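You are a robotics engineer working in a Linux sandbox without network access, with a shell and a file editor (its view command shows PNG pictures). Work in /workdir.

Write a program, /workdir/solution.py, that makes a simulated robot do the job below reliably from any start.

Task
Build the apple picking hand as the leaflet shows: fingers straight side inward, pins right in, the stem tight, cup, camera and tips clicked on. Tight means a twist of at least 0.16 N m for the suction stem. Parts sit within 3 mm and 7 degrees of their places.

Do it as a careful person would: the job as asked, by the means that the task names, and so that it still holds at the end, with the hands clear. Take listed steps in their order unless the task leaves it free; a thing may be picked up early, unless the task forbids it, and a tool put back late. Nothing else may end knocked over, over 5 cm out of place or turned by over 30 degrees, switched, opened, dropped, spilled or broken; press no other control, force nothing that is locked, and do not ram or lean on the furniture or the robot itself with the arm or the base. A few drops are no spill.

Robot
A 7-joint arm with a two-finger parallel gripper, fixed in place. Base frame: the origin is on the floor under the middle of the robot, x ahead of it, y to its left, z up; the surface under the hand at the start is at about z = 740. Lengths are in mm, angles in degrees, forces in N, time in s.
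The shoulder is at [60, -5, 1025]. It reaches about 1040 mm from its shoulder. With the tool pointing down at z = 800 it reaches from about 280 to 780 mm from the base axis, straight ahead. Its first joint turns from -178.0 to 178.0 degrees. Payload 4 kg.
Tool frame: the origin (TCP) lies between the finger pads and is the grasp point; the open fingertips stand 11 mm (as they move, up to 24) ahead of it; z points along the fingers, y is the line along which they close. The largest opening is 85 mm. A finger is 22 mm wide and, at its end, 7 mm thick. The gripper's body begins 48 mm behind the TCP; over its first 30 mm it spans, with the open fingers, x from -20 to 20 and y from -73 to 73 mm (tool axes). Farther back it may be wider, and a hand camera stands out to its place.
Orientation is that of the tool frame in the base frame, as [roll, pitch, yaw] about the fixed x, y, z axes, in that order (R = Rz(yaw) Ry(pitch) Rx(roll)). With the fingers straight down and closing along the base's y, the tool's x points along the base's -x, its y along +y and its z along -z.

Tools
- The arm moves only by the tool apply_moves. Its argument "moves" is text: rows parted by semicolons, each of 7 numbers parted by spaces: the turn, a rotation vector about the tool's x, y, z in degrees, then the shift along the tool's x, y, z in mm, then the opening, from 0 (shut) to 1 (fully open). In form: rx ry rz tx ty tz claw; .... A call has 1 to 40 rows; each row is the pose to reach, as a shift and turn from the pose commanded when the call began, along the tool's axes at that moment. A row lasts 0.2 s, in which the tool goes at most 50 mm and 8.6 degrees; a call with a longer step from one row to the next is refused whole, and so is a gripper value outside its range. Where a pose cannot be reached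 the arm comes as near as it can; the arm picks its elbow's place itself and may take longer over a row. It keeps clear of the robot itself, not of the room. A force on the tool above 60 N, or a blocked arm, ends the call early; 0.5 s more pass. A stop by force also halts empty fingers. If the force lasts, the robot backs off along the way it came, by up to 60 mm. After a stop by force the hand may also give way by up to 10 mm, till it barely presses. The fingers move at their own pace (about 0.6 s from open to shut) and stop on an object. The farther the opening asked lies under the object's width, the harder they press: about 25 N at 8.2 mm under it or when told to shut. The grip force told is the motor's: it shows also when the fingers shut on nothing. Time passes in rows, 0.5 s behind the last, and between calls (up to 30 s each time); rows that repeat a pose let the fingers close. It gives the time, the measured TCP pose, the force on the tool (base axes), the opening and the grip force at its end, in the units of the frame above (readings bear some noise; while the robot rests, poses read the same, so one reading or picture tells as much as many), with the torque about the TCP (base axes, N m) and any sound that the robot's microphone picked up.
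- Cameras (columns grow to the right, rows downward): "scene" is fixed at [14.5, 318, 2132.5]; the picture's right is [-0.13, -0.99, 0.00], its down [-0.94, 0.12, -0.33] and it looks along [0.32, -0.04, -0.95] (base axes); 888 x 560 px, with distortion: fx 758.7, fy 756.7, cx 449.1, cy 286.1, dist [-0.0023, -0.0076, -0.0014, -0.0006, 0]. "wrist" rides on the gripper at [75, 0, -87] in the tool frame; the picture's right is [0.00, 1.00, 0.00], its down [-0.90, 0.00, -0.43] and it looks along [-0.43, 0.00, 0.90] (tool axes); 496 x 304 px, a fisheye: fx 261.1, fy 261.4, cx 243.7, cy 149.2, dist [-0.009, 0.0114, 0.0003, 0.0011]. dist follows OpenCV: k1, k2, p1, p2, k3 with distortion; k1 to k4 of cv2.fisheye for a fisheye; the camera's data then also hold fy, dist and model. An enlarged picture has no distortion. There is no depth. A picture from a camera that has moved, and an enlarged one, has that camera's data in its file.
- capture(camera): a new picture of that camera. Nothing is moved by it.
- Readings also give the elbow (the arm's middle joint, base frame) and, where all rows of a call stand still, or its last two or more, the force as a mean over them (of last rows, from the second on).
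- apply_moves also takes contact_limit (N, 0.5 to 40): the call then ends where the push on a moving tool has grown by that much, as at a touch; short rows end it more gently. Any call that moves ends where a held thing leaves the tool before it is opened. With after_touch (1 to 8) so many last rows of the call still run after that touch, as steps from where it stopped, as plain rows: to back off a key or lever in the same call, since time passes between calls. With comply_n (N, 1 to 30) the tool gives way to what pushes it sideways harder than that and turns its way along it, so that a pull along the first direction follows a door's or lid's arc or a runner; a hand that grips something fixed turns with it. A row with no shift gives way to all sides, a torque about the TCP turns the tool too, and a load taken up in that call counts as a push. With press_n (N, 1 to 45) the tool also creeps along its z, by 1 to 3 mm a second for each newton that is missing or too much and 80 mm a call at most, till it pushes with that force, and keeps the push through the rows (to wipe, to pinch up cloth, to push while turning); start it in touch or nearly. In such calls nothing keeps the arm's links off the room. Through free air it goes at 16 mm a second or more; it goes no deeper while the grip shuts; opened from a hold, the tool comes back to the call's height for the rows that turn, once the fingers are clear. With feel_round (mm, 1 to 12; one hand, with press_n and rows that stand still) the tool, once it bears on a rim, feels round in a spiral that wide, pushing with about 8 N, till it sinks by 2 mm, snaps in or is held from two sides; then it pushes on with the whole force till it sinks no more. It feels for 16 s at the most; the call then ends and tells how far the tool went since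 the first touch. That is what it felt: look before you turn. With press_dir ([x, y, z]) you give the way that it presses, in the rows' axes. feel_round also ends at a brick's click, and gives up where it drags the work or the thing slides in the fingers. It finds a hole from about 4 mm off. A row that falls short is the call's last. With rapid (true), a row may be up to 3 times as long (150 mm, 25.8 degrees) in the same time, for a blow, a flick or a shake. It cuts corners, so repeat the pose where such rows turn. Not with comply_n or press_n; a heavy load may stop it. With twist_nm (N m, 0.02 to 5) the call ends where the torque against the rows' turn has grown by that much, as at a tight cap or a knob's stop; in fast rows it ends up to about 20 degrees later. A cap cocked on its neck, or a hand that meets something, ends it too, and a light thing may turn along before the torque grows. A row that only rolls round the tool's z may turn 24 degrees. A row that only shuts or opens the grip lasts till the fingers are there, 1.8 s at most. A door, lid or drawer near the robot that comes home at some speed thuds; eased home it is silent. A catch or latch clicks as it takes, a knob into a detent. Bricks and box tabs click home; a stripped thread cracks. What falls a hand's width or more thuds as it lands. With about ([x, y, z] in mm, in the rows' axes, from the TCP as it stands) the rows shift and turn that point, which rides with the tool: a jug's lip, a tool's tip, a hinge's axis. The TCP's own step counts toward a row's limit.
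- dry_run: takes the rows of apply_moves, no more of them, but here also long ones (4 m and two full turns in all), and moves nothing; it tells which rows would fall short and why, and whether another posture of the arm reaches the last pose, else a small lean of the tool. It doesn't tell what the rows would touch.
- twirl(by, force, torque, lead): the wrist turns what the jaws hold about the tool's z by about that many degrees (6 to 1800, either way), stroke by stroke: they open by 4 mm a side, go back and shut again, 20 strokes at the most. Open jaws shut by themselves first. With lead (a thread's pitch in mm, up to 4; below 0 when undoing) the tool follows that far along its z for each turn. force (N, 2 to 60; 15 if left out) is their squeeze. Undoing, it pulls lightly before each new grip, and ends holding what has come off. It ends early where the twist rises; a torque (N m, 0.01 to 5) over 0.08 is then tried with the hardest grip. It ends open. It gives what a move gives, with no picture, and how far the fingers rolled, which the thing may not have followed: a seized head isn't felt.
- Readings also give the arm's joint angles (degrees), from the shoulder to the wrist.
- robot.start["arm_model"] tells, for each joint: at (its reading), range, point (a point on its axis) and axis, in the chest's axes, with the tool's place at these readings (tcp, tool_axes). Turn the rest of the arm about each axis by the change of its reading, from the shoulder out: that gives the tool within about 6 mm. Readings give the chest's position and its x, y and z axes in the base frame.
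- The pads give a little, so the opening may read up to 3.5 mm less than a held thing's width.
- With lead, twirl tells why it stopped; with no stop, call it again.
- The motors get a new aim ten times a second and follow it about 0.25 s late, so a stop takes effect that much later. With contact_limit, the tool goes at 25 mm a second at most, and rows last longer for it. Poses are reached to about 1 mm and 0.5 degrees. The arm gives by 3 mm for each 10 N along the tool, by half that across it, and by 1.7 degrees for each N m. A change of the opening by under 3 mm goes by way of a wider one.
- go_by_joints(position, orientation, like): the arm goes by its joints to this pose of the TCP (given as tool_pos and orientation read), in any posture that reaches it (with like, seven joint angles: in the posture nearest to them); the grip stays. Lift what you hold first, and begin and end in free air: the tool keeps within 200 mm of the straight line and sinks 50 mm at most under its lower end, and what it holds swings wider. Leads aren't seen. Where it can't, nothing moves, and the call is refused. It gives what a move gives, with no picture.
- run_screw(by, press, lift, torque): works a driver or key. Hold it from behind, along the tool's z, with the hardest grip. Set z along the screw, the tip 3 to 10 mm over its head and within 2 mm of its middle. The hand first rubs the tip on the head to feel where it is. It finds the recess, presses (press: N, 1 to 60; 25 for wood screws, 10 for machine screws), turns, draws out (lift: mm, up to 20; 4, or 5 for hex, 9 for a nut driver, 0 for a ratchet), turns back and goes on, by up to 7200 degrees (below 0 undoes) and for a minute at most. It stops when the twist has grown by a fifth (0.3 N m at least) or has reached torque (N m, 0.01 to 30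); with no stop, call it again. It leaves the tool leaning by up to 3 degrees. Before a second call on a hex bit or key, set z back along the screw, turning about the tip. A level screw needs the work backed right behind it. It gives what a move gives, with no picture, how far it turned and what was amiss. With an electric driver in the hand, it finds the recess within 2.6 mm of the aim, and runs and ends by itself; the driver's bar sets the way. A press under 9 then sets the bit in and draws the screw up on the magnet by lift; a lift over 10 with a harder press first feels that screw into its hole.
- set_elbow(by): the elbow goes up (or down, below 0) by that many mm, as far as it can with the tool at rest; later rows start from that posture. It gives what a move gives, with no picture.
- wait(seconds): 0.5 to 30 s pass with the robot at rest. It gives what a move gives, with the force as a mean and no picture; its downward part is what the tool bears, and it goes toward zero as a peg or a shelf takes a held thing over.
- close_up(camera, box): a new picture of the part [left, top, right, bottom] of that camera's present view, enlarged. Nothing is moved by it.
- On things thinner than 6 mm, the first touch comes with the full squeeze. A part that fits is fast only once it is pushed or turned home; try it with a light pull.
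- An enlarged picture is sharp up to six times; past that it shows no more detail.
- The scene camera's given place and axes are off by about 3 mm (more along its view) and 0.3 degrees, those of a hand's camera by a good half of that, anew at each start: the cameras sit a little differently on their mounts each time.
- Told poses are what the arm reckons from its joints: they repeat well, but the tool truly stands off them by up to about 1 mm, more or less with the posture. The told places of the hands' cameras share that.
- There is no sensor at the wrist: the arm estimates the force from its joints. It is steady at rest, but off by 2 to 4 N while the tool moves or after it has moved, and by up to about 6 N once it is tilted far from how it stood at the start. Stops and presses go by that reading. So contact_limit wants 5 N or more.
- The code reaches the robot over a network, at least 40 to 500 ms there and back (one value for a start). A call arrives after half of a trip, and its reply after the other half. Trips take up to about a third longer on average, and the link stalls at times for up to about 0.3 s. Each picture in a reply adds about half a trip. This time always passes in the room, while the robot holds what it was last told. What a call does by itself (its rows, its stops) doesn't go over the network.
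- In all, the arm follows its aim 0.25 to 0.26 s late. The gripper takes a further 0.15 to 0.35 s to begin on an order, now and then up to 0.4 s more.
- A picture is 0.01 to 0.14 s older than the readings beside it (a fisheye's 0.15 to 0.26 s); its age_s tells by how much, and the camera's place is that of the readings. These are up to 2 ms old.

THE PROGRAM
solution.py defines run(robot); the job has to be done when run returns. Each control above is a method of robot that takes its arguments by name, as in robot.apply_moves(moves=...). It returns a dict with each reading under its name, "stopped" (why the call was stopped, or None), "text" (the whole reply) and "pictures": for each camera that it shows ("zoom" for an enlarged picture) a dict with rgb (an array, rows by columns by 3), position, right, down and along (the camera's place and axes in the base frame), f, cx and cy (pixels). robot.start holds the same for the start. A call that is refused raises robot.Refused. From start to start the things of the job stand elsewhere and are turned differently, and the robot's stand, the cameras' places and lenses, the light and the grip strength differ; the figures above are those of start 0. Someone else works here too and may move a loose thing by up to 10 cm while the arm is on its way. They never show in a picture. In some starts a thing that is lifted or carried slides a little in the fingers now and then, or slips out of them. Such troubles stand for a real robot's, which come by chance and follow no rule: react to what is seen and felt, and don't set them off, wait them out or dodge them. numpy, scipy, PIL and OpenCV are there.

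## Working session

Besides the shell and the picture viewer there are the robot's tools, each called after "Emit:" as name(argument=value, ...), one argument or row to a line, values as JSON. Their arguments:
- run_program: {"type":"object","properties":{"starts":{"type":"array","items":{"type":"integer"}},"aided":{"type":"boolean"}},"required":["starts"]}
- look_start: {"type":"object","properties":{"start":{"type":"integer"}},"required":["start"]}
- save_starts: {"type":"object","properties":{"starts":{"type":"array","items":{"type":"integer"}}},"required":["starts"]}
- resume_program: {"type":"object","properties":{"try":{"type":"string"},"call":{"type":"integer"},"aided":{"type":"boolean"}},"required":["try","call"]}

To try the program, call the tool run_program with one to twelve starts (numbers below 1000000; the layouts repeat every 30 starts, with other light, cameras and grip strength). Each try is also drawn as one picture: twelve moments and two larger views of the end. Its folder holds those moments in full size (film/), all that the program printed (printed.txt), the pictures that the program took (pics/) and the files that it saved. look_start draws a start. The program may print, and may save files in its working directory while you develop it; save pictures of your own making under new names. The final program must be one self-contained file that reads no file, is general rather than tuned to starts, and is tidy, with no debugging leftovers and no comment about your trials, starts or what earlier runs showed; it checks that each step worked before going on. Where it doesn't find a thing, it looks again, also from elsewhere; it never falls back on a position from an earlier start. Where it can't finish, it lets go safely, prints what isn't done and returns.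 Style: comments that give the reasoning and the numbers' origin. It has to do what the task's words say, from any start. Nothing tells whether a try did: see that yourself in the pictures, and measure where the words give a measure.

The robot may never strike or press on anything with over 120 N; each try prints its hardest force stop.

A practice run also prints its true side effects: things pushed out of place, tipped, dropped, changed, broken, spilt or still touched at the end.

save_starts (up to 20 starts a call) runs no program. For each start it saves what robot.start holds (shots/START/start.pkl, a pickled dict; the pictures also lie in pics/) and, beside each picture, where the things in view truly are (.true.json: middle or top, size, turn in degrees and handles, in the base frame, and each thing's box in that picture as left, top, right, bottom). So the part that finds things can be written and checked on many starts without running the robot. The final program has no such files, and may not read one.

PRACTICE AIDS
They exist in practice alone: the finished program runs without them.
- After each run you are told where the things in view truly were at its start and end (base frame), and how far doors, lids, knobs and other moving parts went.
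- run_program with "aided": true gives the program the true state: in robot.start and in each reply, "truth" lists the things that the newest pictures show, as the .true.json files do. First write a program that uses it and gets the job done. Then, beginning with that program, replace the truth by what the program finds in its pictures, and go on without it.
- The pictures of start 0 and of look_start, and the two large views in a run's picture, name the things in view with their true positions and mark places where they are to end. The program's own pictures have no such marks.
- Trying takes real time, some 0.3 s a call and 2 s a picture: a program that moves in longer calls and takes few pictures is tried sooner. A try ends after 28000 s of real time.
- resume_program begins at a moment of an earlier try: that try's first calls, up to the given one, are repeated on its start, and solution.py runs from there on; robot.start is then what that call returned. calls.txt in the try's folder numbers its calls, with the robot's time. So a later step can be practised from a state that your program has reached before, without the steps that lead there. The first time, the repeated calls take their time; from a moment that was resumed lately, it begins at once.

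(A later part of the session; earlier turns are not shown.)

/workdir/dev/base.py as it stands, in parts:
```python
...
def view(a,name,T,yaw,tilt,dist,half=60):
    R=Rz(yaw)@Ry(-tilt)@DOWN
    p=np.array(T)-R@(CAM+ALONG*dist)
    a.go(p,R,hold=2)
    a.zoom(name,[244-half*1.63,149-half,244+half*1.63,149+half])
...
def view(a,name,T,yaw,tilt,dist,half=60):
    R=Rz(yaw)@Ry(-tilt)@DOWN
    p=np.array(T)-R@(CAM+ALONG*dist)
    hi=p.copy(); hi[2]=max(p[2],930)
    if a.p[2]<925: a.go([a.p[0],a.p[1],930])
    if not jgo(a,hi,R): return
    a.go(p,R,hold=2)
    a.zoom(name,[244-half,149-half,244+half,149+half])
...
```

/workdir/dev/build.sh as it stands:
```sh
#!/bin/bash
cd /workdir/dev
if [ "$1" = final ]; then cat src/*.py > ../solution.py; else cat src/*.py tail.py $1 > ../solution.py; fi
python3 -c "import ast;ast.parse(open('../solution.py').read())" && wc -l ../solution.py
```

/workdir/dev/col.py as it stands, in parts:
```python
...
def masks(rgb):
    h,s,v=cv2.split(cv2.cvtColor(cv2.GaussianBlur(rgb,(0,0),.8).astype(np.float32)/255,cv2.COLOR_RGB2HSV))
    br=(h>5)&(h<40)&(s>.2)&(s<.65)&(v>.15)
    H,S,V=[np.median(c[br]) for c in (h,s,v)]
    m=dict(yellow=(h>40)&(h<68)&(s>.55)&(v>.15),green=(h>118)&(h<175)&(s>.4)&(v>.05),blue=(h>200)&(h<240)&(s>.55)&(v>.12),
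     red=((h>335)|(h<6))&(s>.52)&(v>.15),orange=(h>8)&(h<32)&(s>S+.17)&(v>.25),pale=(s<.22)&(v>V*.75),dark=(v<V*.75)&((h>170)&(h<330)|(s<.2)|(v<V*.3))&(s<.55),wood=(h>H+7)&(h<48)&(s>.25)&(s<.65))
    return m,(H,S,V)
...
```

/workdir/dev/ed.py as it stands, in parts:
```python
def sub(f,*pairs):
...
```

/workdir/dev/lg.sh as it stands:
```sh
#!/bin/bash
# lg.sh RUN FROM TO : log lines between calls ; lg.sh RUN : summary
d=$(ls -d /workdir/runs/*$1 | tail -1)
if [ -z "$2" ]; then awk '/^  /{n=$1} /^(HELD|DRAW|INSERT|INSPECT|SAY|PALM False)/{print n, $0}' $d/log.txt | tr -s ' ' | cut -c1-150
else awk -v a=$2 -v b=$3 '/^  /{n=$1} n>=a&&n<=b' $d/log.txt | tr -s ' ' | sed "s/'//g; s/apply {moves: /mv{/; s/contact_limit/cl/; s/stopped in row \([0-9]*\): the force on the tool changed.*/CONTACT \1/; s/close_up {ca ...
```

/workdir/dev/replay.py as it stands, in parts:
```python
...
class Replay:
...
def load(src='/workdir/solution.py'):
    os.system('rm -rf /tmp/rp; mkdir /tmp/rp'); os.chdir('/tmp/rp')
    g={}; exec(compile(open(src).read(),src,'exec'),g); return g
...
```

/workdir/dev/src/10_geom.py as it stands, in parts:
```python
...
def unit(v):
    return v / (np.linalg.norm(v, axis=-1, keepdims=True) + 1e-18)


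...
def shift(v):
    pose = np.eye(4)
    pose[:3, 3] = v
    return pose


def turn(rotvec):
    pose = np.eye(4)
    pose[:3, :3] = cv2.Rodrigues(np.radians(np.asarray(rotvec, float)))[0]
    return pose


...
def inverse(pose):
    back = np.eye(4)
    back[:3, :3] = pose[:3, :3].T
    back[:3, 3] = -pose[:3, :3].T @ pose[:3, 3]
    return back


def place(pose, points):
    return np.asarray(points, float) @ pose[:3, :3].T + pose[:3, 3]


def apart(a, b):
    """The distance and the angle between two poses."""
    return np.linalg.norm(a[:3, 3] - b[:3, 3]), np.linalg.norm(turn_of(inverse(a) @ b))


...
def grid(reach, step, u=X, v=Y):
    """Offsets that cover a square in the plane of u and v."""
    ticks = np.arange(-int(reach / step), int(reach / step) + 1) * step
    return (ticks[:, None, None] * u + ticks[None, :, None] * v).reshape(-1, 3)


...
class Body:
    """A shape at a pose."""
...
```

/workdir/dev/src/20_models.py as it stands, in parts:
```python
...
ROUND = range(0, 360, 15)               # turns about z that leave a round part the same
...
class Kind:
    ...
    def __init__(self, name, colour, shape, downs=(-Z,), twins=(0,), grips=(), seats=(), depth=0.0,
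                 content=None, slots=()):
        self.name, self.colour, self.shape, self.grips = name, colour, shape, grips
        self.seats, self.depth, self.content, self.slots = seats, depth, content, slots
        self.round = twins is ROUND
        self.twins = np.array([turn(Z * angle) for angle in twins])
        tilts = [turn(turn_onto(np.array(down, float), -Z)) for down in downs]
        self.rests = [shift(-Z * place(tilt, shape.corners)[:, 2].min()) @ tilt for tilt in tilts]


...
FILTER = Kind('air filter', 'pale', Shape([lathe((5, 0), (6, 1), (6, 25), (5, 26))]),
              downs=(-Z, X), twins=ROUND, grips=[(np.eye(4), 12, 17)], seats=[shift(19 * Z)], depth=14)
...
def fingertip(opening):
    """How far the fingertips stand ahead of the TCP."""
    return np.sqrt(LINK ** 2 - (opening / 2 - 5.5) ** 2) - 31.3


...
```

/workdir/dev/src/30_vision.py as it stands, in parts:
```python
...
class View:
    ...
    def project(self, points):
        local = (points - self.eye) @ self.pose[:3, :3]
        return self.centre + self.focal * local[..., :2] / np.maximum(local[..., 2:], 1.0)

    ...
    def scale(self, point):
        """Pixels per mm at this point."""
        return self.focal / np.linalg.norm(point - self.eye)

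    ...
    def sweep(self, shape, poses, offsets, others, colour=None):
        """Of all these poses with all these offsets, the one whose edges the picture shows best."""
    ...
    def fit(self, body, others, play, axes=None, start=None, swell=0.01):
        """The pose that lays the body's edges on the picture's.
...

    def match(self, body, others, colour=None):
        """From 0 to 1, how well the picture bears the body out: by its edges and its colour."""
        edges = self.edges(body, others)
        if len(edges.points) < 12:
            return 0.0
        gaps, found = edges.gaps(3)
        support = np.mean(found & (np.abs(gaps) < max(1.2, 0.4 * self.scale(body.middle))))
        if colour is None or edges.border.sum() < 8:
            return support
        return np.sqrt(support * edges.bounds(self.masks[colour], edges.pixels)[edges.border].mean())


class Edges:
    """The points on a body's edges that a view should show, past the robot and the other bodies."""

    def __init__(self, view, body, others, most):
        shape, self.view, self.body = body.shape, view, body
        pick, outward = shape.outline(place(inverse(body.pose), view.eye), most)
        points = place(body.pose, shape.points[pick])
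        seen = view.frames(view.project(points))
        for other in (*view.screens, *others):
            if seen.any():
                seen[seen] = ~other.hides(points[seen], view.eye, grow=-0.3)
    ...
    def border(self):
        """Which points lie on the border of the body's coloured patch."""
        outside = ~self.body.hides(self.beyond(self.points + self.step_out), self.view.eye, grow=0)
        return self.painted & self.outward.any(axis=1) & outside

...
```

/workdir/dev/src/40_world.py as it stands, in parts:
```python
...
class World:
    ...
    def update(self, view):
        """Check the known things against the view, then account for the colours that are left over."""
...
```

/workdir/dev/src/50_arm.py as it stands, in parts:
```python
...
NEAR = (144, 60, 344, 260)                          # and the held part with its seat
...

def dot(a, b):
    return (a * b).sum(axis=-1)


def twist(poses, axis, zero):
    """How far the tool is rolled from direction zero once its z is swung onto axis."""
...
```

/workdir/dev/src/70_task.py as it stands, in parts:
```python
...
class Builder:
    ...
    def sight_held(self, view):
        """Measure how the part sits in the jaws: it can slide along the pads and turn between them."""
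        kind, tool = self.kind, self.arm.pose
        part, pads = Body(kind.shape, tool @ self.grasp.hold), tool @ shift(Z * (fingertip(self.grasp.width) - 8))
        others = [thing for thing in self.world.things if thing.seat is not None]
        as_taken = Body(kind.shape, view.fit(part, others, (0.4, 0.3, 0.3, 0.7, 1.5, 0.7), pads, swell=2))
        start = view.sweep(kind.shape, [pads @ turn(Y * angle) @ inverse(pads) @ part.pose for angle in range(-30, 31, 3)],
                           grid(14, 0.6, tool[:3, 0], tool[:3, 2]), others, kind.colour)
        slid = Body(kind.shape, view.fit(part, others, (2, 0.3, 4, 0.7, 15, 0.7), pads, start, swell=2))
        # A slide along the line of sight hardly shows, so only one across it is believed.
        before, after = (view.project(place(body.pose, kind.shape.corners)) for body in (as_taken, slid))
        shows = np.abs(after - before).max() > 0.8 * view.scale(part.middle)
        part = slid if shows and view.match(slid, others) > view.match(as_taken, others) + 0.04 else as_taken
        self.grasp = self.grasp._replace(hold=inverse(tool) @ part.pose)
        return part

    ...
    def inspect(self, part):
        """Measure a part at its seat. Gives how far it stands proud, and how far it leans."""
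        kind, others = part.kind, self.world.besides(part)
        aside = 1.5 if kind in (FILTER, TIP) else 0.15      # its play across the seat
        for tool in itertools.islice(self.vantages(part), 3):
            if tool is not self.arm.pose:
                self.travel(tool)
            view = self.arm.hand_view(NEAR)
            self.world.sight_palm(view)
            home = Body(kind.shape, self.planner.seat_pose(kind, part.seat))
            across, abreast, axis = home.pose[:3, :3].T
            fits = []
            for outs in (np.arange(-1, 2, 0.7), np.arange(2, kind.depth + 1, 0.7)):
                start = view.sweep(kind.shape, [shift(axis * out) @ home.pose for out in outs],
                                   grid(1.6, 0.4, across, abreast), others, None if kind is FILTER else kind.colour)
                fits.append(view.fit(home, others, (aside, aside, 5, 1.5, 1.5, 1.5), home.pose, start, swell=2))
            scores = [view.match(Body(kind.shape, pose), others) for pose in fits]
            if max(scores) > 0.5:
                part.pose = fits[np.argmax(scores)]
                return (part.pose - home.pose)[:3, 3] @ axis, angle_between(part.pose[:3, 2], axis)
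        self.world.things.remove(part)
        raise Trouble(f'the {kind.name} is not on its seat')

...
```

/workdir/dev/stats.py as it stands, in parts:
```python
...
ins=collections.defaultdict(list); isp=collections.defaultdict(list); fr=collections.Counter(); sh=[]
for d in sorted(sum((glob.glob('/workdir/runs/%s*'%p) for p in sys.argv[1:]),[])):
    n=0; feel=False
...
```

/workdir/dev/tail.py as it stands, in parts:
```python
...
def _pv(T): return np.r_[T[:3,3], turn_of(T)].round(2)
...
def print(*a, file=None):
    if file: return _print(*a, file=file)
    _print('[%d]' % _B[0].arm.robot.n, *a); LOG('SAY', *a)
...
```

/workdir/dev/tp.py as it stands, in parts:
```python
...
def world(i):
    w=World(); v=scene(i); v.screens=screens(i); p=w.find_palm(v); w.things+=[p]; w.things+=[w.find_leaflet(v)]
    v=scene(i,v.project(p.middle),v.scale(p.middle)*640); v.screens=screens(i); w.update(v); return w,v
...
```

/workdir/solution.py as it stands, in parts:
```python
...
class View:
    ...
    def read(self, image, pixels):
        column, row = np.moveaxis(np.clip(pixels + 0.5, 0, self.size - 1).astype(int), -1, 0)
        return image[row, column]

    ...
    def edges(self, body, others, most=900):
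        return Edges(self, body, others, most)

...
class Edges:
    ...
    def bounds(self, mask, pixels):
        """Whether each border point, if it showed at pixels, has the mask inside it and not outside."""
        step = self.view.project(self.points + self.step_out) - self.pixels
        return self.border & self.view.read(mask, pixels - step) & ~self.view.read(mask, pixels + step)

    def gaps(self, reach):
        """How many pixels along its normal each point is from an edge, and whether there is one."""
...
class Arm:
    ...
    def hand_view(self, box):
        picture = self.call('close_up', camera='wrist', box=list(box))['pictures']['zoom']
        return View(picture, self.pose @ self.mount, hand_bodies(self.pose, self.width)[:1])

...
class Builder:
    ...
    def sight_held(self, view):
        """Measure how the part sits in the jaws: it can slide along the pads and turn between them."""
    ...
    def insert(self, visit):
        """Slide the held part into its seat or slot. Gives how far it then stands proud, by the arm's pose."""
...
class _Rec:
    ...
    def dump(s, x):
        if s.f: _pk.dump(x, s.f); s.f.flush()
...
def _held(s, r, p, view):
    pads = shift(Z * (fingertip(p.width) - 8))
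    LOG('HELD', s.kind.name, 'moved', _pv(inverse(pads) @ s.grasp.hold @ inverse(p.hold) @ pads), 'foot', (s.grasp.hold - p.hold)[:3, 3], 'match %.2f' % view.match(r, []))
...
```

View /workdir/pics/m.png

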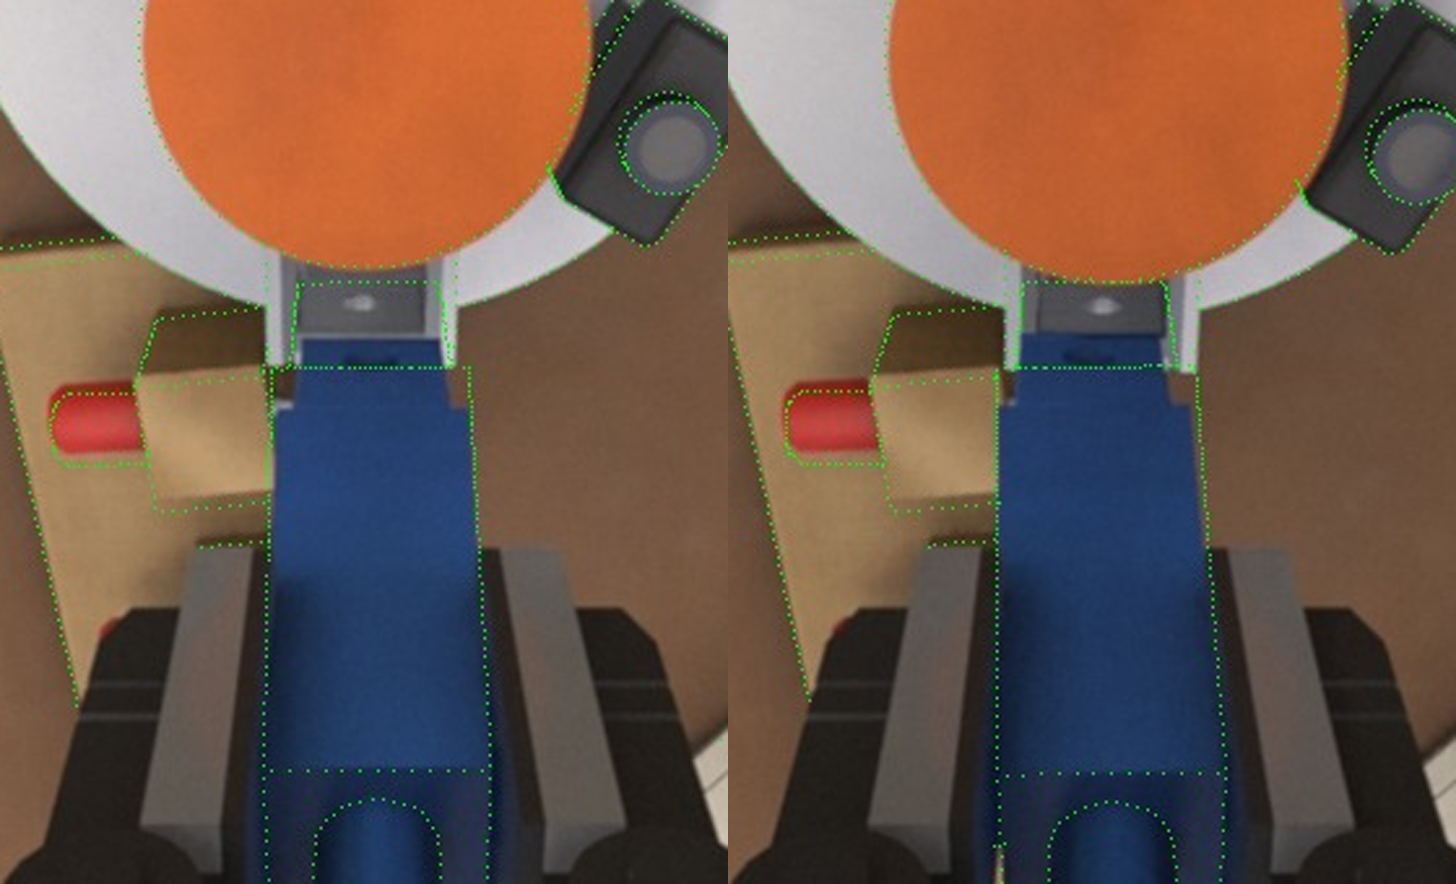

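```bash
cd /workdir/dev && cat replay.py ed.py && cat src/10_geom.py | sed -n 1,213p | grep -vE '^\s*$' | sed -n 95,190p; python3 - <<'E'
import pickle,glob
for d in sorted(glob.glob('/workdir/runs/01[56]*')):
    R=[];f=open(d+'/rec.pkl','rb')
    while 1:
        try:R.append(pickle.load(f))
        except EOFError:break
    n=0;out=[]
    for l in open(d+'/log.txt'):
        if l.startswith('  '): n=int(l.split()[0])
        if l.startswith('DRAW'):
            out.append(' '.join('%.1f/%.1f'%(R[i][2]['grip_width'],R[i][2]['finger_force']) for i in (n-2,n-1,n+1)))
    print(d[-11:],' | '.join(out))
E
```

```text
"""python3 replay.py RUN [N]: replays a recorded try offline up to call N, in /tmp/rp"""
import sys,os,pickle,glob,numpy as np
from PIL import Image
class End(BaseException): pass
class Replay:
    replay=True
    class Refused(Exception): pass
    def __init__(s,run,upto=10**9):
        s.d=sorted(glob.glob('/workdir/runs/*'+run))[-1]
        s.recs=[]; f=open(s.d+'/rec.pkl','rb')
        while True:
            try: s.recs.append(pickle.load(f))
            except Exception: break
        s.zoom=dict(zip([i for i,r in enumerate(s.recs) if r[0]=='close_up'],sorted(glob.glob(s.d+'/pics/*_zoom.png'))))
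        s.i=0; s.upto=upto; s.start=s.get(0)
    def get(s,i):
        r=s.recs[i][2]
        if isinstance(r,str): raise s.Refused(r)
        for c,p in r['pictures'].items():
            f=s.zoom[i] if c=='zoom' else s.d+'/pics/%03d_%s.png'%(i,c)
            if os.path.exists(f): p['rgb']=np.array(Image.open(f).convert('RGB'))
        return r
    def __getattr__(s,name):
        def call(**k):
            s.i+=1
            if s.i>s.upto or s.i>=len(s.recs): raise End('end %d'%s.i)
            if s.recs[s.i][0]!=name: raise End('diverged at %d: %s vs recorded %s'%(s.i,name,s.recs[s.i][0]))
            return s.get(s.i)
        return call
def play(run,upto=10**9,src='/workdir/solution.py',hook=None):
    os.system('rm -rf /tmp/rp; mkdir /tmp/rp'); os.chdir('/tmp/rp')
    g={}; exec(compile(open(src).read(),src,'exec'),g); r=Replay(run,upto)
    if hook: hook(g)
    try: g['run'](r)
    except End as e: print(e)
    return g,g['_B'][0],r
def load(src='/workdir/solution.py'):
    os.system('rm -rf /tmp/rp; mkdir /tmp/rp'); os.chdir('/tmp/rp')
    g={}; exec(compile(open(src).read(),src,'exec'),g); return g
def at(g,r,i):
    """builder restored to just before picture i (r: Replay); its next close_up gives that picture"""
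    rec=g['_Rec'](r); b=g['Builder'](rec); g['_restore'](b,r.recs[i][3]); r.i=rec.n=i-1; return b
if __name__=='__main__': play(sys.argv[1],*map(int,sys.argv[2:3]))
def sub(f,*pairs):
    f='/workdir/dev/src/'+[x for x in __import__('os').listdir('/workdir/dev/src') if x.startswith(str(f))][0]; s=open(f).read()
    for p in pairs:
        if len(p)==2:
            assert s.count(p[0])==1,(s.count(p[0]),p[0]); s=s.replace(*p)
        else:
            assert s.count(p[0])==1,(s.count(p[0]),p[0]); a=s.index(p[0]); b=s.index(p[1],a) if p[1] else len(s); s=s[:a]+p[2]+s[b:]
    open(f,'w').write(s)
            edges += [(a, b, normal, normal, 0) for a, b in zip(points, np.roll(points, 1, axis=0))]
        self.planes = np.vstack(planes)
        self.first_plane = np.cumsum([0] + [len(p) for p in planes[:-1]])
        start, end, one, other, owner = map(np.array, zip(*edges))
        counts = np.maximum(1, np.round(np.linalg.norm(end - start, axis=1) / spacing)).astype(int)
        edge = np.repeat(np.arange(len(edges)), counts)
        share = np.concatenate([(np.arange(n) + 0.5) / n for n in counts])[:, None]
        self.points = start[edge] + share * (end - start)[edge]
        self.tangents = unit(end - start)[edge]
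        self.faces = np.stack([one, other], axis=1)[edge]
        self.sharp = ((one * other).sum(axis=1) < 0.5)[edge] | (one == other).all(axis=1)[edge]
        self.painted, self.drawn = owner[edge] < len(solids), owner[edge] < len(solids) + len(trim)
        # Two convex solids can only meet along an edge of one of them, so a thinned set of edge
        # points serves to test for collisions.
        points = np.vstack([self.corners, self.points])
        self.probes = points[np.unique(np.round(points / 3.5), axis=0, return_index=True)[1]]
    def distance(self, points, within):
        """The least distance of the points from the body, up to within; below 0 inside it."""
        low, high = self.corners.min(0) - within, self.corners.max(0) + within
        points = points[((points > low) & (points < high)).all(axis=1)]
        heights = points @ self.planes[:, :3].T + self.planes[:, 3]
        return np.maximum.reduceat(heights, self.first_plane, axis=1).min(initial=within)
    def hides(self, points, eye, grow=-0.08):
        """Whether the sight line from each point to the eye runs through one of the solids."""
        hidden = np.linalg.norm(np.cross(self.middle - eye, unit(points - eye)), axis=1) < self.radius + 3
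        points = points[hidden]
        heights = points @ self.planes[:, :3].T + self.planes[:, 3] - grow
        rates = (eye - points) @ self.planes[:, :3].T
        rates[np.abs(rates) < 1e-9] = 1e-9
        crossing = -heights / rates
        enter = np.maximum.reduceat(np.where(rates < 0, crossing, 0), self.first_plane, axis=1)
        leave = np.minimum.reduceat(np.where(rates > 0, crossing, 1), self.first_plane, axis=1)
        hidden[hidden] = (np.maximum(enter, 0) < np.minimum(leave, 1)).any(axis=1)
        return hidden
    def outline(self, eye, most):
        """Indices of the edge points seen from eye, and for those on a rim the way out of the body."""
        sight = unit(eye - self.points)
        facing = np.einsum('nkj,nj->nk', self.faces, sight)
        rim = (facing > 0).sum(axis=1) == 1
        pick = np.flatnonzero(self.drawn & (rim | (self.sharp & (facing > 0.1).all(axis=1))))
        pick = pick[::len(pick) // most + 1]
        pick = pick[~self.hides(self.points[pick], eye)]
        outward = unit(np.cross(self.tangents[pick], sight[pick]))
        side = np.sign(np.einsum('nkj,nj->n', self.faces[pick], outward)) * rim[pick]
        return pick, outward * side[:, None]
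class Body:
    """A shape at a pose."""
    def __init__(self, shape, pose):
        self.shape, self.pose = shape, pose
    @property
    def middle(self):
        return place(self.pose, self.shape.middle)
    @property
    def heights(self):
        return place(self.pose, self.shape.corners)[:, 2]
    def hides(self, points, eye, grow):
        back = inverse(self.pose)
        return self.shape.hides(place(back, points), place(back, eye), grow)
    def touches(self, other, margin):
        if np.linalg.norm(self.middle - other.middle) > self.shape.radius + other.shape.radius + margin:
            return False
        across = inverse(other.pose) @ self.pose
        return (other.shape.distance(place(across, self.shape.probes), margin) < margin
                or self.shape.distance(place(inverse(across), other.shape.probes), margin) < margin)
/015_start1 13.2/3.9 12.8/3.5 12.8/25.4 | 12.8/1.8 12.8/1.9 12.8/24.7 | 12.8/3.0 12.8/2.5 12.8/25.7
015_start10 12.8/2.7 12.8/1.9 12.8/22.6 | 12.8/22.5 12.8/21.9 12.8/22.3 | 12.8/22.1 12.8/21.4 12.8/21.4
015_start11 12.8/2.3 12.8/2.2 12.8/23.4 | 13.1/1.7 12.8/2.0 12.8/23.8 | 12.8/2.8 12.8/1.9 12.8/22.4
015_start12 12.8/3.3 12.8/3.9 12.8/26.1 | 12.8/1.4 12.8/1.6 12.8/30.5 | 12.8/1.3 12.8/1.8 12.8/25.4
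015_start13 12.9/3.5 12.9/3.9 12.9/36.2 | 12.9/2.5 12.9/2.1 12.9/30.0 | 12.9/0.9 12.9/1.9 12.9/28.6
015_start14 13.2/4.6 13.2/4.2 12.8/36.2 | 12.8/3.6 12.8/3.8 12.8/36.0 | 12.8/3.6 12.8/3.7 12.8/34.6
/015_start2 12.8/5.7 12.8/6.0 12.8/38.9 | 12.8/4.3 12.8/3.9 12.8/38.0 | 13.1/4.4 12.8/4.2 12.8/38.6
/015_start4 12.9/1.8 12.9/1.7 12.9/15.9 | 12.9/1.4 12.9/1.5 12.9/16.3 | 12.9/1.0 12.9/1.4 12.9/16.4
/015_start7 12.7/2.6 12.7/3.2 12.7/20.2 | 12.7/2.0 12.7/1.9 12.7/20.9 | 12.7/2.8 12.7/2.9 12.7/20.8
/015_start9 13.2/3.5 13.2/3.1 12.8/23.7 | 12.8/1.7 12.1/0.1 0.0/22.0 | 12.8/3.9 12.8/3.8 12.8/27.8
016_start31 13.3/2.2 13.3/2.3 12.9/20.5 | 25.7/0.1 12.9/2.4 12.9/17.8 | 12.9/1.5 12.9/2.0 12.9/20.4
016_start32 12.8/3.8 12.8/4.2 12.8/33.8 | 12.8/3.5 12.8/3.8 12.8/34.3 | 12.8/3.4 12.8/3.7 12.8/34.5
016_start33 13.3/4.0 12.8/4.4 12.8/34.2 | 12.8/4.0 12.8/4.0 12.8/33.6 | 12.8/2.9 12.8/2.9 12.8/32.5
016_start34 13.1/3.8 12.8/3.6 12.8/28.6 | 12.8/2.7 12.8/3.0 12.8/27.9 | 12.8/1.1 12.8/1.9 12.8/26.6
016_start35 12.7/5.6 12.7/4.8 12.7/35.5 | 12.7/3.4 12.7/3.3 12.7/34.5 | 12.7/4.2 12.7/4.3 12.7/35.1
016_start36 12.8/3.9 12.8/3.8 12.8/32.4 | 12.8/4.1 12.8/3.7 12.8/32.1 | 12.8/3.6 12.8/4.0 12.8/31.8
016_start37 12.8/3.4 12.8/3.5 12.8/30.5 | 12.8/2.5 12.8/2.5 12.8/25.2 | 12.8/2.9 12.8/3.3 12.8/26.4
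016_start38 12.7/3.5 12.7/3.5 12.7/27.2 | 12.7/2.9 12.7/2.9 12.7/28.1 | 12.7/2.6 12.7/2.8 12.7/27.5
016_start39 12.8/3.8 12.8/4.2 12.8/33.0 | 12.8/3.3 12.8/3.3 12.8/33.6 | 12.8/3.8 12.8/3.5 12.8/33.4
016_start40 12.9/4.0 12.9/4.8 12.9/29.6 | 12.9/2.7 12.9/2.9 12.9/29.0 | 12.9/2.1 12.9/2.1 12.9/29.0
016_start41 12.8/4.8 12.8/4.8 12.8/37.2 | 12.8/4.6 12.8/3.8 12.8/36.3 | 12.8/3.0 12.8/3.3 12.8/36.1
016_start43 12.7/2.3 12.7/1.9 12.7/23.2 | 12.7/2.1 12.7/2.2 12.7/24.8 | 12.7/2.6 12.7/2.6 12.7/24.4
```

```bash
cd /workdir/dev && ./lg.sh 015_start10 276 284 | cut -c1-150; ./lg.sh 015_start10 309 340 | cut -c1-130; grep -E "^(280|303) " ../runs/015_start10/calls.txt | cut -c1-250; sed -n 1,60p src/10_geom.py | grep -E "^def|^[A-Z]|^import|^from|^\"" 
```

```text
 276 mv{8} t 698.2 [667.9 -250.8 833.3] F [-0.2 0.5 0.4] w 28.8 q [-31 47 -3 82 -21 33 52] 
 277 pic wrist 104
UPDATE rack:0.88 pin:0.96 pin:0.85 | n 18
PLAN pin [ 739.96 -242.31 773.74 6.13 -94.35 5.66] tilt 24 roll 29 cost 1.0 0.7 open 29 hold [ 42.01 0. 33.43 -0. -110. -0. ] to palm
 278 mv{2} t 700.8 [667.3 -252.0 832.5] F [0.4 0.2 0.3] w 28.8 q [-31 47 -4 82 -21 32 53] 
 279 mv{12 cl: 9.0} t 704.0 [688.4 -248.7 786.6] F [-0.4 -0.3 0.3] w 28.8 q [-31 53 -5 80 -22 29 53] 
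 280 mv{2} t 706.4 [688.3 -248.7 786.7] F [-0.2 -0.2 0.2] w 12.8 q [-31 53 -5 80 -22 29 53] 
 281 mv{16} t 710.4 [650.7 -253.4 790.1] F [1.2 -1.0 -0.7] w 12.8 q [-30 50 -2 83 -20 32 52] 
 282 pic wrist 104
DRAW [-0.16 0.26 -0.05] 0.89
 283 mv{2} t 714.4 [649.9 -254.0 789.4] F [1.0 -1.0 -1.3] w 12.8 q [-30 50 -2 83 -20 32 52] 
PUT pin tilt 20 roll -118 at [642.04 -19.14 817.62] open 29 palm
 284 mv{20} t 719.4 [675.5 -53.2 902.5] F [1.0 -2.1 0.2] w 12.8 q [ 9 51 31 58 -22 77 -67] 
 309 pic wrist 104
HELD pin moved [-0.15 -0.05 -0.07 0.09 -1.12 0.23] foot [-0.45 -0.24 -0.9 ] match 0.58
PALM False [600.15 -90.22 790.72 -0. -0. -0.11] seen 0.10 match 0.69
PUT pin tilt 23 roll -41 at [ 637.39 -163.93 817.26] open 29 palm
 310 mv{2} t 773.4 [657.8 -198.7 817.2] F [0.8 -1.3 -1.1] w 12.8 q [-26 63 8 49 -30 80 -18] 
 311 mv{5 cl: 9.0} t 775.2 [651.2 -188.1 817.1] F [0.2 -1.0 -0.7] w 12.8 q [-25 61 8 53 -30 78 -18] 
 312 mv{13 cl: 7.0} t 778.7 [637.7 -164.0 817.1] F [0.6 -2.5 -0.8] w 12.8 q [-24 58 8 61 -30 73 -17] 
 313 mv{8 press_n: 14.0} t 781.1 [636.1 -162.7 817.6] F [9.4 -10.0 -3.7] w 12.8 q [-24 56 8 64 -30 71 -17] 
 314 mv{2} t 782.3 [636.2 -162.7 817.5] F [7.3 -8.8 -3.3] w 12.8 q [-24 56 8 63 -30 72 -17] 
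INSERT pin -1.71 []
 315 mv{2} t 784.3 [636.4 -162.7 817.6] F [0.4 -1.7 -0.1] w 28.8 q [-24 57 8 63 -30 71 -17] 
 316 mv{6} t 786.3 [631.4 -177.2 862.8] F [0.8 -0.7 0.2] w 28.8 q [-25 54 8 59 -29 79 -18] 
 317 pic wrist 144
PALM True [600.56 -89.29 790.73 -0. -0. -0.26] seen 0.41 match 0.79
INSPECT pin [1.33 1.63] match 0.89
 318 mv{2} t 788.9 [631.4 -177.0 862.5] F [0.4 -1.2 0.2] w 0.0 q [-25 54 8 59 -29 79 -18] 
 319 mv{5} t 790.8 [644.6 -169.9 869.4] F [0.7 -1.4 -0.6] w 0.0 q [ -8 50 19 64 -17 69 -35] 
 320 mv{12 cl: 9.0} t 794.0 [644.3 -168.8 818.0] F [0.1 -1.4 1.4] w 0.0 q [ -8 54 19 66 -17 63 -34] 
 321 mv{13 cl: 7.0} t 795.8 [641.6 -164.7 818.8] F [0.0 -2.6 0.8] w 0.0 q [ -7 53 19 68 -17 62 -35] CONTACT 5
 322 mv{8 press_n: 25.0} t 798.2 [640.6 -164.5 819.7] F [16.6 -19.4 -0.4] w 0.0 q [ -6 51 19 71 -17 59 -35] 
 323 mv{2} t 799.4 [640.9 -164.5 819.7] F [13.3 -16.7 0.5] w 0.0 q [ -6 52 19 70 -17 60 -35] 
 324 mv{2} t 800.7 [642.0 -164.7 819.0] F [7.5 -11.3 1.5] w 0.0 q [ -8 54 19 66 -17 65 -35] 
 325 mv{3} t 802.1 [642.4 -160.9 866.0] F [0.1 -2.0 -0.9] w 0.0 q [ -8 50 19 64 -17 70 -35] 
 326 mv{2} t 803.9 [642.4 -160.9 865.9] F [-0.2 -1.7 -0.4] w 40.0 q [ -8 50 19 64 -17 70 -35] 
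 327 pic wrist 144
PALM True [600.35 -89.75 790.71 -0. -0. -0.16] seen 0.31 match 0.83
INSPECT pin [1.47 0.24] match 0.98
 328 mv{2} t 806.3 [642.4 -160.9 865.8] F [-0.4 -1.8 -0.6] w 0.0 q [ -8 50 19 64 -17 70 -35] 
 329 mv{2} t 807.5 [645.4 -168.8 870.0] F [0.0 -0.9 -1.6] w 0.0 q [ -7 50 19 64 -16 69 -35] 
 330 mv{12 cl: 9.0} t 810.7 [645.2 -169.3 818.8] F [0.3 -1.8 2.1] w 0.0 q [ -8 53 18 67 -16 63 -34] 
 331 mv{14 cl: 7.0} t 812.6 [642.5 -164.0 819.2] F [1.7 -3.0 -0.5] w 0.0 q [ -7 52 18 68 -16 62 -34] CONTACT 5
 332 mv{8 press_n: 25.0} t 815.1 [641.4 -163.9 820.4] F [17.0 -18.8 -1.6] w 0.0 q [ -6 51 19 71 -16 58 -35] 
 333 mv{2} t 816.3 [641.7 -163.8 820.2] F [11.8 -14.7 -0.9] w 0.0 q [ -6 52 19 70 -16 59 -35] 
 334 mv{3} t 817.8 [642.8 -164.4 819.3] F [4.4 -10.0 2.1] w 0.0 q [ -8 54 18 66 -16 64 -34] 
 335 mv{4} t 819.4 [644.0 -161.9 866.0] F [0.6 -1.8 -1.0] w 0.0 q [ -8 50 18 64 -16 69 -34] 
 336 mv{2} t 821.2 [644.1 -161.9 866.0] F [1.0 -0.9 -1.4] w 40.0 q [ -8 50 18 64 -16 69 -34] 
 337 pic wrist 144
PALM True [600.32 -89.84 790.72 -0. -0. -0.26] seen 0.30 match 0.86
INSPECT pin [0.91 0.56] match 0.98
 338 mv{12} t 825.3 [551.8 -15.6 907.8] F [-0.5 -1.0 -0.5] w 40.0 q [ 8 32 16 90 -10 59 -36] 
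 339 mv{2} t 826.9 [551.8 -15.7 908.0] F [-0.1 -1.0 -0.3] w 59.9 q [ 8 32 16 90 -10 59 -36] 
 340 pic wrist 104
UPDATE tip:0.98 tip:0.98 tip:0.97 | n 18
PLAN finger tip [552.57 -16.44 738.7 -0. -0. -0.04] tilt 6 roll 106 cost 0.6 0.5 open 35 hold [ -3.15 0. 28.69 -0. -174. -0. ] to 
280 706.4 s apply_moves
303 758.3 s apply_moves
import collections
import contextlib
import functools
import itertools
import cv2
import numpy as np
from scipy.spatial import ConvexHull
from scipy.spatial.transform import Rotation
X, Y, Z = np.eye(3)
def unit(v):
def wrap(angle):
def heading(v):
def angle_between(a, b):
def shift(v):
def turn(rotvec):
def turn_of(pose):
def turn_about(point, rotvec):
def turn_onto(a, b):
def frame(y, z, origin):
```

```bash
cd /workdir/dev && nproc && cat > th.py <<'E'
"""offline check of sight_held on recorded views: compares with colour mask"""
import sys,glob,re,os,numpy as np,cv2,multiprocessing as mp
os.environ['OMP_NUM_THREADS']='1'
sys.path.insert(0,'/workdir/dev'); import replay as R
def one(d):
    os.makedirs('/tmp/rq/%d'%os.getpid(),exist_ok=True); os.chdir('/tmp/rq/%d'%os.getpid())
    g={}; exec(compile(open('/workdir/solution.py').read(),'s','exec'),g); r=R.Replay(d.split('/')[-1]); out=[]
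    for f in sorted(glob.glob(d+'/v*_held.jpg')):
        i=int(re.search(r'v(\d+)_held',f)[1]); b=R.at(g,r,i); h0=b.grasp.hold
        v=b.arm.hand_view(g['NEAR']); p=b.sight_held(v); k=b.kind
        e=v.edges(p,[]); gaps,found=e.gaps(3); w=e.normals[:,1]**2*e.border
        col=(e.bounds(v.masks[k.colour],e.pixels)*found*(abs(gaps)<1.5)*w).sum()/(w.sum()+1e-9)
        out.append((d.split('/')[-1],i,k.name,col,(b.grasp.hold-h0)[:3,3],g['turn_of'](b.grasp.hold@g['inverse'](h0))[1]))
        im=v.rgb.copy(); q=np.round(e.pixels).astype(int); im[q[:,1],q[:,0]]=(0,255,0)
        cv2.imwrite('/tmp/rq/%s_%d.png'%(d.split('/')[-1],i),im[100:420,130:370,::-1])
    return out
if __name__=='__main__':
    os.system('rm -rf /tmp/rq; mkdir /tmp/rq'); np.set_printoptions(precision=1,suppress=True)
    ds=sorted(sum((glob.glob('/workdir/runs/%s*'%p) for p in sys.argv[1:]),[]))
    res=sum(mp.Pool(min(8,os.cpu_count())).map(one,ds),[])
    import pickle; old={}
    if os.path.exists('/tmp/th.pkl'): old={x[:2]:x for x in pickle.load(open('/tmp/th.pkl','rb'))}
    pickle.dump(res,open('/tmp/th.pkl','wb'))
    for k in sorted({x[2] for x in res}):
        a=[x for x in res if x[2]==k]; print(k,len(a),np.round(np.percentile([x[3] for x in a],[0,10,50]),2).tolist(),[(x[0][4:],x[1],round(x[3],2)) for x in sorted(a,key=lambda x:x[3])[:3]])
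    for x in res:
        if x[:2] in old and np.abs(old[x[:2]][4]-x[4]).max()>0.8: print('CHG',*x[:3],'%.2f->%.2f'%(old[x[:2]][3],x[3]),old[x[:2]][4],'%.0f'%old[x[:2]][5],x[4],'%.0f'%x[5])
E
time python3 th.py 015 016
```

```text
2
Still running in the background as job /tmp/bash_jobs.1000/2c784a0ae405 (pid 4365).
```

```bash
ls /tmp/rq | wc -l; ps aux | grep th.py | head -5 | cut -c1-150
```

```text
337
agent     4601  0.0  0.0   4320  2676 ?        S    13:55   0:00 grep th.py
```

```bash
kill -- -$(cat /tmp/bash_jobs.1000/2c784a0ae405/pid); cd /workdir/dev && sed -i 's/mp.Pool(min(8,os.cpu_count())).map(one,ds)/mp.Pool(2,maxtasksperchild=1).map(one,ds,chunksize=1)/; s/h0=b.grasp.hold/h0=b.grasp.hold; del g["_B"][1:]/' th.py && export OMP_NUM_THREADS=1 OPENBLAS_NUM_THREADS=1 && time timeout 560 python3 th.py 015 016
```

```text
air filter 22 [0.0, 0.0, 0.01] [('start2', 20, np.float64(0.0)), ('start31', 22, np.float64(0.0)), ('start38', 22, np.float64(0.0))]
camera 23 [0.43, 0.49, 0.69] [('start36', 89, np.float64(0.43)), ('start9', 90, np.float64(0.45)), ('start31', 98, np.float64(0.48))]
finger 112 [0.01, 0.33, 0.84] [('start36', 125, np.float64(0.01)), ('start36', 115, np.float64(0.01)), ('start36', 151, np.float64(0.06))]
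finger tip 70 [0.56, 0.71, 0.92] [('start34', 314, np.float64(0.56)), ('start2', 298, np.float64(0.6)), ('start10', 392, np.float64(0.62))]
pin 67 [0.19, 0.72, 0.91] [('start10', 309, np.float64(0.19)), ('start36', 261, np.float64(0.28)), ('start4', 255, np.float64(0.29))]
suction cup 23 [0.9, 0.91, 0.93] [('start38', 73, np.float64(0.9)), ('start11', 73, np.float64(0.9)), ('start1', 73, np.float64(0.91))]
suction stem 22 [0.61, 0.74, 0.87] [('start11', 42, np.float64(0.61)), ('start1', 42, np.float64(0.73)), ('start36', 39, np.float64(0.73))]
real	2m40.068s
user	4m55.390s
sys	0m8.282s
```

```bash
cd /workdir/dev && sed -i 's/round(x\[3\],2))/round(float(x[3]),2))/' th.py && cat > worst.py <<'E'
import pickle,sys,cv2,numpy as np
res=pickle.load(open('/tmp/th.pkl','rb')); ims=[]
for k,n in zip(sys.argv[1::2],sys.argv[2::2]):
    for x in sorted([x for x in res if x[2]==k],key=lambda x:x[3])[:int(n)]:
        im=cv2.imread('/tmp/rq/%s_%d.png'%x[:2]); cv2.putText(im,'%s %d %.2f'%(x[0][9:],x[1],x[3]),(2,12),0,0.45,(0,255,255)); ims.append(im)
while len(ims)%7: ims.append(ims[0]*0)
cv2.imwrite('../pics/m.png',np.vstack([np.hstack(ims[i:i+7]) for i in range(0,len(ims),7)]))
E
python3 worst.py finger 14 pin 4 "air filter" 3
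```

```text
(no output)
```

View /workdir/pics/m.png

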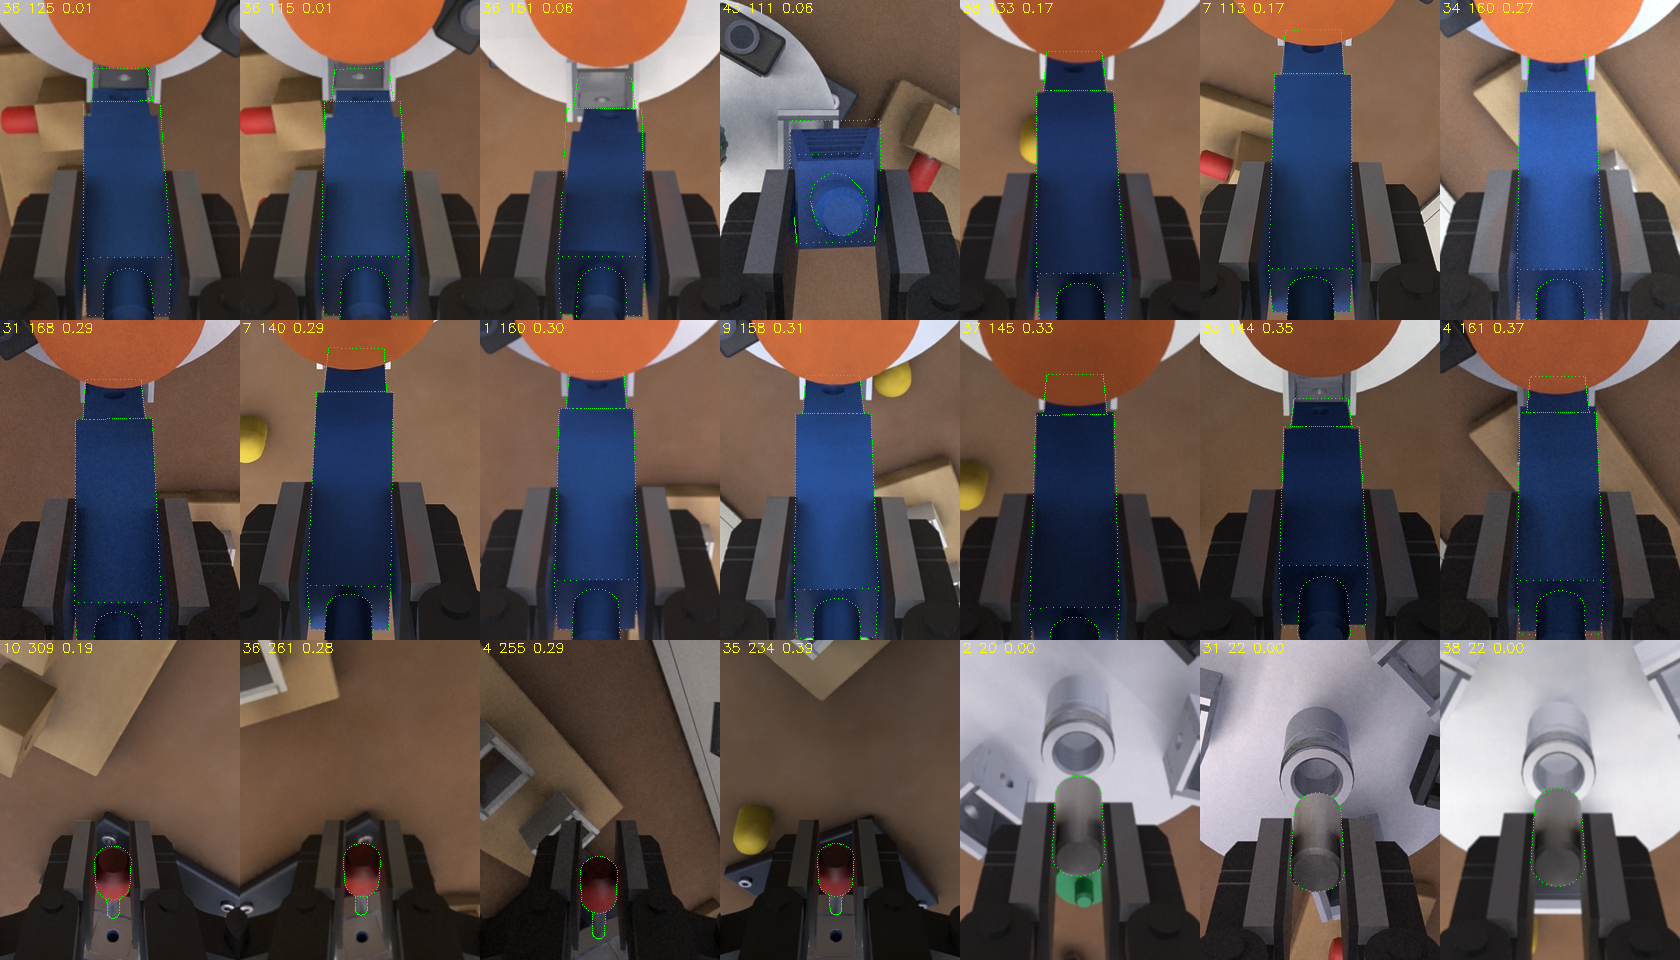

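```bash
cd /workdir/dev && cat > /tmp/d1.py <<'E'
import sys; sys.path.insert(0,'/workdir/dev'); import replay as R, numpy as np
g=R.load(); globals().update({k:v for k,v in g.items() if k not in('print','__builtins__')})
for run,i in (('016_start36',115),('016_start36',151),('016_start43',111)):
    r=R.Replay(run); b=R.at(g,r,i); view=b.arm.hand_view(NEAR); self=b
    kind, tool = self.kind, self.arm.pose
    part, pads = Body(kind.shape, tool @ self.grasp.hold), tool @ shift(Z * (fingertip(self.grasp.width) - 8))
    others = [thing for thing in self.world.things if thing.seat is not None]
    as_taken = Body(kind.shape, view.fit(part, others, (0.4, 0.3, 0.3, 0.7, 1.5, 0.7), pads, swell=2))
    start = view.sweep(kind.shape, [pads @ turn(Y * angle) @ inverse(pads) @ part.pose for angle in range(-30, 31, 3)],grid(14, 0.6, tool[:3, 0], tool[:3, 2]), others, kind.colour)
    slid = Body(kind.shape, view.fit(part, others, (2, 0.3, 4, 0.7, 15, 0.7), pads, start, swell=2))
    for n,P in (('taken',as_taken.pose),('start',start),('slid',slid.pose)):
        B=Body(kind.shape,P); print(run,i,n,_pv(inverse(pads)@P@inverse(part.pose)@pads),'%.2f %.2f'%(view.match(B,others),view.match(B,others,kind.colour)))
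E
python3 /tmp/d1.py
```

```text
016_start36 115 taken [ 0.01 -0.12  0.    0.01  0.55 -0.14] 0.67 0.58
016_start36 115 start [ 0.   0.   0.6 -0.  -6.   0. ] 0.61 0.74
016_start36 115 slid [ 0.27 -0.06  0.22 -0.21 -5.58 -0.18] 0.66 0.76
016_start36 151 taken [ 0.01 -0.02 -0.   -0.9  -0.52  0.14] 0.43 0.50
016_start36 151 start [-9.   0.   9.6  0.   9.   0. ] 0.36 0.45
016_start36 151 slid [-1.38 -0.41 -0.25 -0.9   4.78  0.12] 0.47 0.46
016_start43 111 taken [ 0.25 -0.2   0.07  0.3   0.95 -0.36] 0.54 0.63
016_start43 111 start [-10.2   0.    3.6  -0.  -12.    0. ] 0.48 0.63
016_start43 111 slid [ -2.63  -0.52  -6.45   0.96 -11.     0.06] 0.51 0.60
```

```bash
cd /workdir/dev && python3 - <<'E'
from ed import sub
sub(30,("    def match(self, body, others, colour=None):","\n\nclass Edges",'''    def match(self, body, others, colour=None, way=None):
        """From 0 to 1, how well the picture bears the body out: by its edges and its colour.

        With way, a direction, only the edges count that tell where along it the body is.
        """
        edges = self.edges(body, others)
        if len(edges.points) < 12:
            return 0.0
        gaps, found = edges.gaps(3)
        weights = np.ones(len(gaps))
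        if way is not None:
            weights = dot(edges.normals, unit(self.project(edges.points + way) - edges.pixels)) ** 2 + 1e-3
        support = np.average(found & (np.abs(gaps) < max(1.2, 0.4 * self.scale(body.middle))), weights=weights)
        if colour is None or edges.border.sum() < 8:
            return support
        return np.sqrt(support * np.average(edges.bounds(self.masks[colour], edges.pixels), weights=weights * edges.border))
'''))
sub(50,('''def dot(a, b):
    return (a * b).sum(axis=-1)


''',''))
sub(10,("def wrap(angle):",'''def dot(a, b):
    return (a * b).sum(axis=-1)


def wrap(angle):'''))
sub(20,("        self.round = twins is ROUND\n","        self.round = twins is ROUND\n        self.hue = None if colour == 'pale' else colour         # what sets it off from the palm\n"))
sub(70,("        as_taken = Body(kind.shape, view.fit(","        self.grasp = self.grasp._replace",'''
        def fitted(play, start=None):
            return Body(kind.shape, view.fit(part, others, play, pads, start, swell=2))

        def merit(body):
            """Of two fits that look alike, the one with less slip is the likelier."""
            length, angle = apart(pads, body.pose @ inverse(part.pose) @ pads)
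            return (sum(view.match(body, others, kind.hue, way) for way in (None, tool[:3, 0]))
                    - length / 80 - angle / 300)

        starts = []
        for angle in range(-30, 31, 3):
            # A tapered part lies flat on either pad, which leans it by 2 degrees that way.
            poses = [pads @ turn((lean, angle, 0)) @ inverse(pads) @ part.pose for lean in (0, -2, 2)]
            starts += [view.sweep(kind.shape, poses, grid(reach, 0.8, tool[:3, 0], tool[:3, 2]), others, kind.hue)
                       for reach in (1.6, 14)]
        as_taken = fitted((0.4, 0.3, 0.3, 0.7, 1.5, 0.7))
        slid = max((fitted((2, 0.3, 3, 1.5, 15, 0.7), start) for start in starts), key=merit)
        # A slide along the line of sight hardly shows, so only one across it is believed.
        before, after = (view.project(place(body.pose, kind.shape.corners)) for body in (as_taken, slid))
        shows = np.abs(after - before).max() > 0.8 * view.scale(part.middle)
        part = slid if shows and merit(slid) > merit(as_taken) + 0.05 else as_taken
'''),("None if kind is FILTER else kind.colour","kind.hue"))
E
./build.sh; export OMP_NUM_THREADS=1 OPENBLAS_NUM_THREADS=1; (time python3 th.py 015 016) > /tmp/th.out 2>&1; cat /tmp/th.out
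```

```text
1879 ../solution.py
air filter 22 [0.0, 0.0, 0.01] [('start2', 20, 0.0), ('start31', 22, 0.0), ('start38', 22, 0.0)]
camera 23 [0.43, 0.49, 0.69] [('start36', 89, 0.43), ('start9', 90, 0.45), ('start31', 98, 0.48)]
finger 112 [0.17, 0.43, 0.85] [('start38', 133, 0.17), ('start7', 113, 0.17), ('start34', 160, 0.27)]
finger tip 70 [0.56, 0.73, 0.93] [('start34', 314, 0.56), ('start2', 298, 0.6), ('start10', 392, 0.62)]
pin 67 [0.28, 0.72, 0.91] [('start36', 261, 0.28), ('start10', 309, 0.29), ('start4', 255, 0.29)]
suction cup 23 [0.9, 0.91, 0.93] [('start38', 73, 0.9), ('start11', 73, 0.9), ('start1', 73, 0.91)]
suction stem 22 [0.61, 0.74, 0.87] [('start11', 42, 0.61), ('start1', 42, 0.73), ('start36', 39, 0.73)]
CHG 015_start10 149 finger 0.39->0.94 [ 1.4 -0.   0.2] 1 [-0.5 -0.1  0.8] 0
CHG 015_start10 309 pin 0.19->0.29 [-0.5 -0.2 -0.9] -1 [-1.3 -0.3 -3.5] -4
CHG 015_start10 390 finger tip 0.69->0.81 [1.8 0.1 5.4] 3 [ 1.9 -0.   4.1] -2
CHG 015_start11 225 pin 0.96->0.77 [0.  0.1 0.1] -0 [-4.1 -0.1  7.3] -10
CHG 015_start14 180 finger 0.86->0.42 [-0.7  0.4 -2.1] -2 [-0.3  0.4 -0.1] -0
CHG 015_start14 205 pin 1.00->0.99 [-0.2  0.  -0.1] -0 [-10.8   0.2  15.3] -27
CHG 015_start2 207 pin 0.96->0.94 [ 0.2 -0.   0.1] -0 [-10.4   0.1  16.2] -26
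CHG 015_start4 159 finger 0.53->0.34 [-3.6 -0.3  1. ] -3 [ 0.1 -0.4  1.7] -0
CHG 015_start4 161 finger 0.37->0.33 [ 1.2 -0.1  0. ] 1 [ 3.6 -0.1  0.9] 3
CHG 016_start31 168 finger 0.29->0.66 [-0.8 -1.  -0.2] -0 [-3.1 -1.  -1.1] -2
CHG 016_start32 187 finger 0.87->0.29 [-0.2  0.7 -2.4] -1 [-0.1  0.8 -0.2] 0
CHG 016_start32 211 pin 0.93->0.97 [-0.   0.1 -0.3] 0 [-10.9   0.2  16.1] -25
CHG 016_start36 115 finger 0.01->0.57 [ 0.7 -0.1 -0. ] 1 [-6.4  0.2 -1.6] -4
CHG 016_start36 125 finger 0.01->0.58 [ 0.1 -0.4 -0.1] 0 [-6.3 -0.9 -1.3] -4
CHG 016_start36 151 finger 0.06->0.75 [4.9 0.8 0.1] 5 [-5.3  2.7 -2.9] -3
CHG 016_start37 145 finger 0.33->0.50 [-0.3  0.   0.1] -0 [ 4.   0.5 -0.2] 2
CHG 016_start38 112 finger 0.60->0.78 [ 0.3 -0.2  0.1] 0 [ 1.1 -0.8  0.9] 1
CHG 016_start38 175 finger 0.60->0.94 [ 1.4  0.4 -0. ] 1 [-0.1  0.4 -0.9] 0
CHG 016_start41 204 pin 0.99->0.99 [ 0.1 -0.1 -0.1] 0 [-10.2  -0.5  15.9] -24
CHG 016_start43 111 finger 0.06->0.98 [ 1.3 -0.4  0.4] 1 [-1.4 -0.5 -0.4] -0

real	7m2.247s
user	13m9.369s
sys	0m3.185s
```

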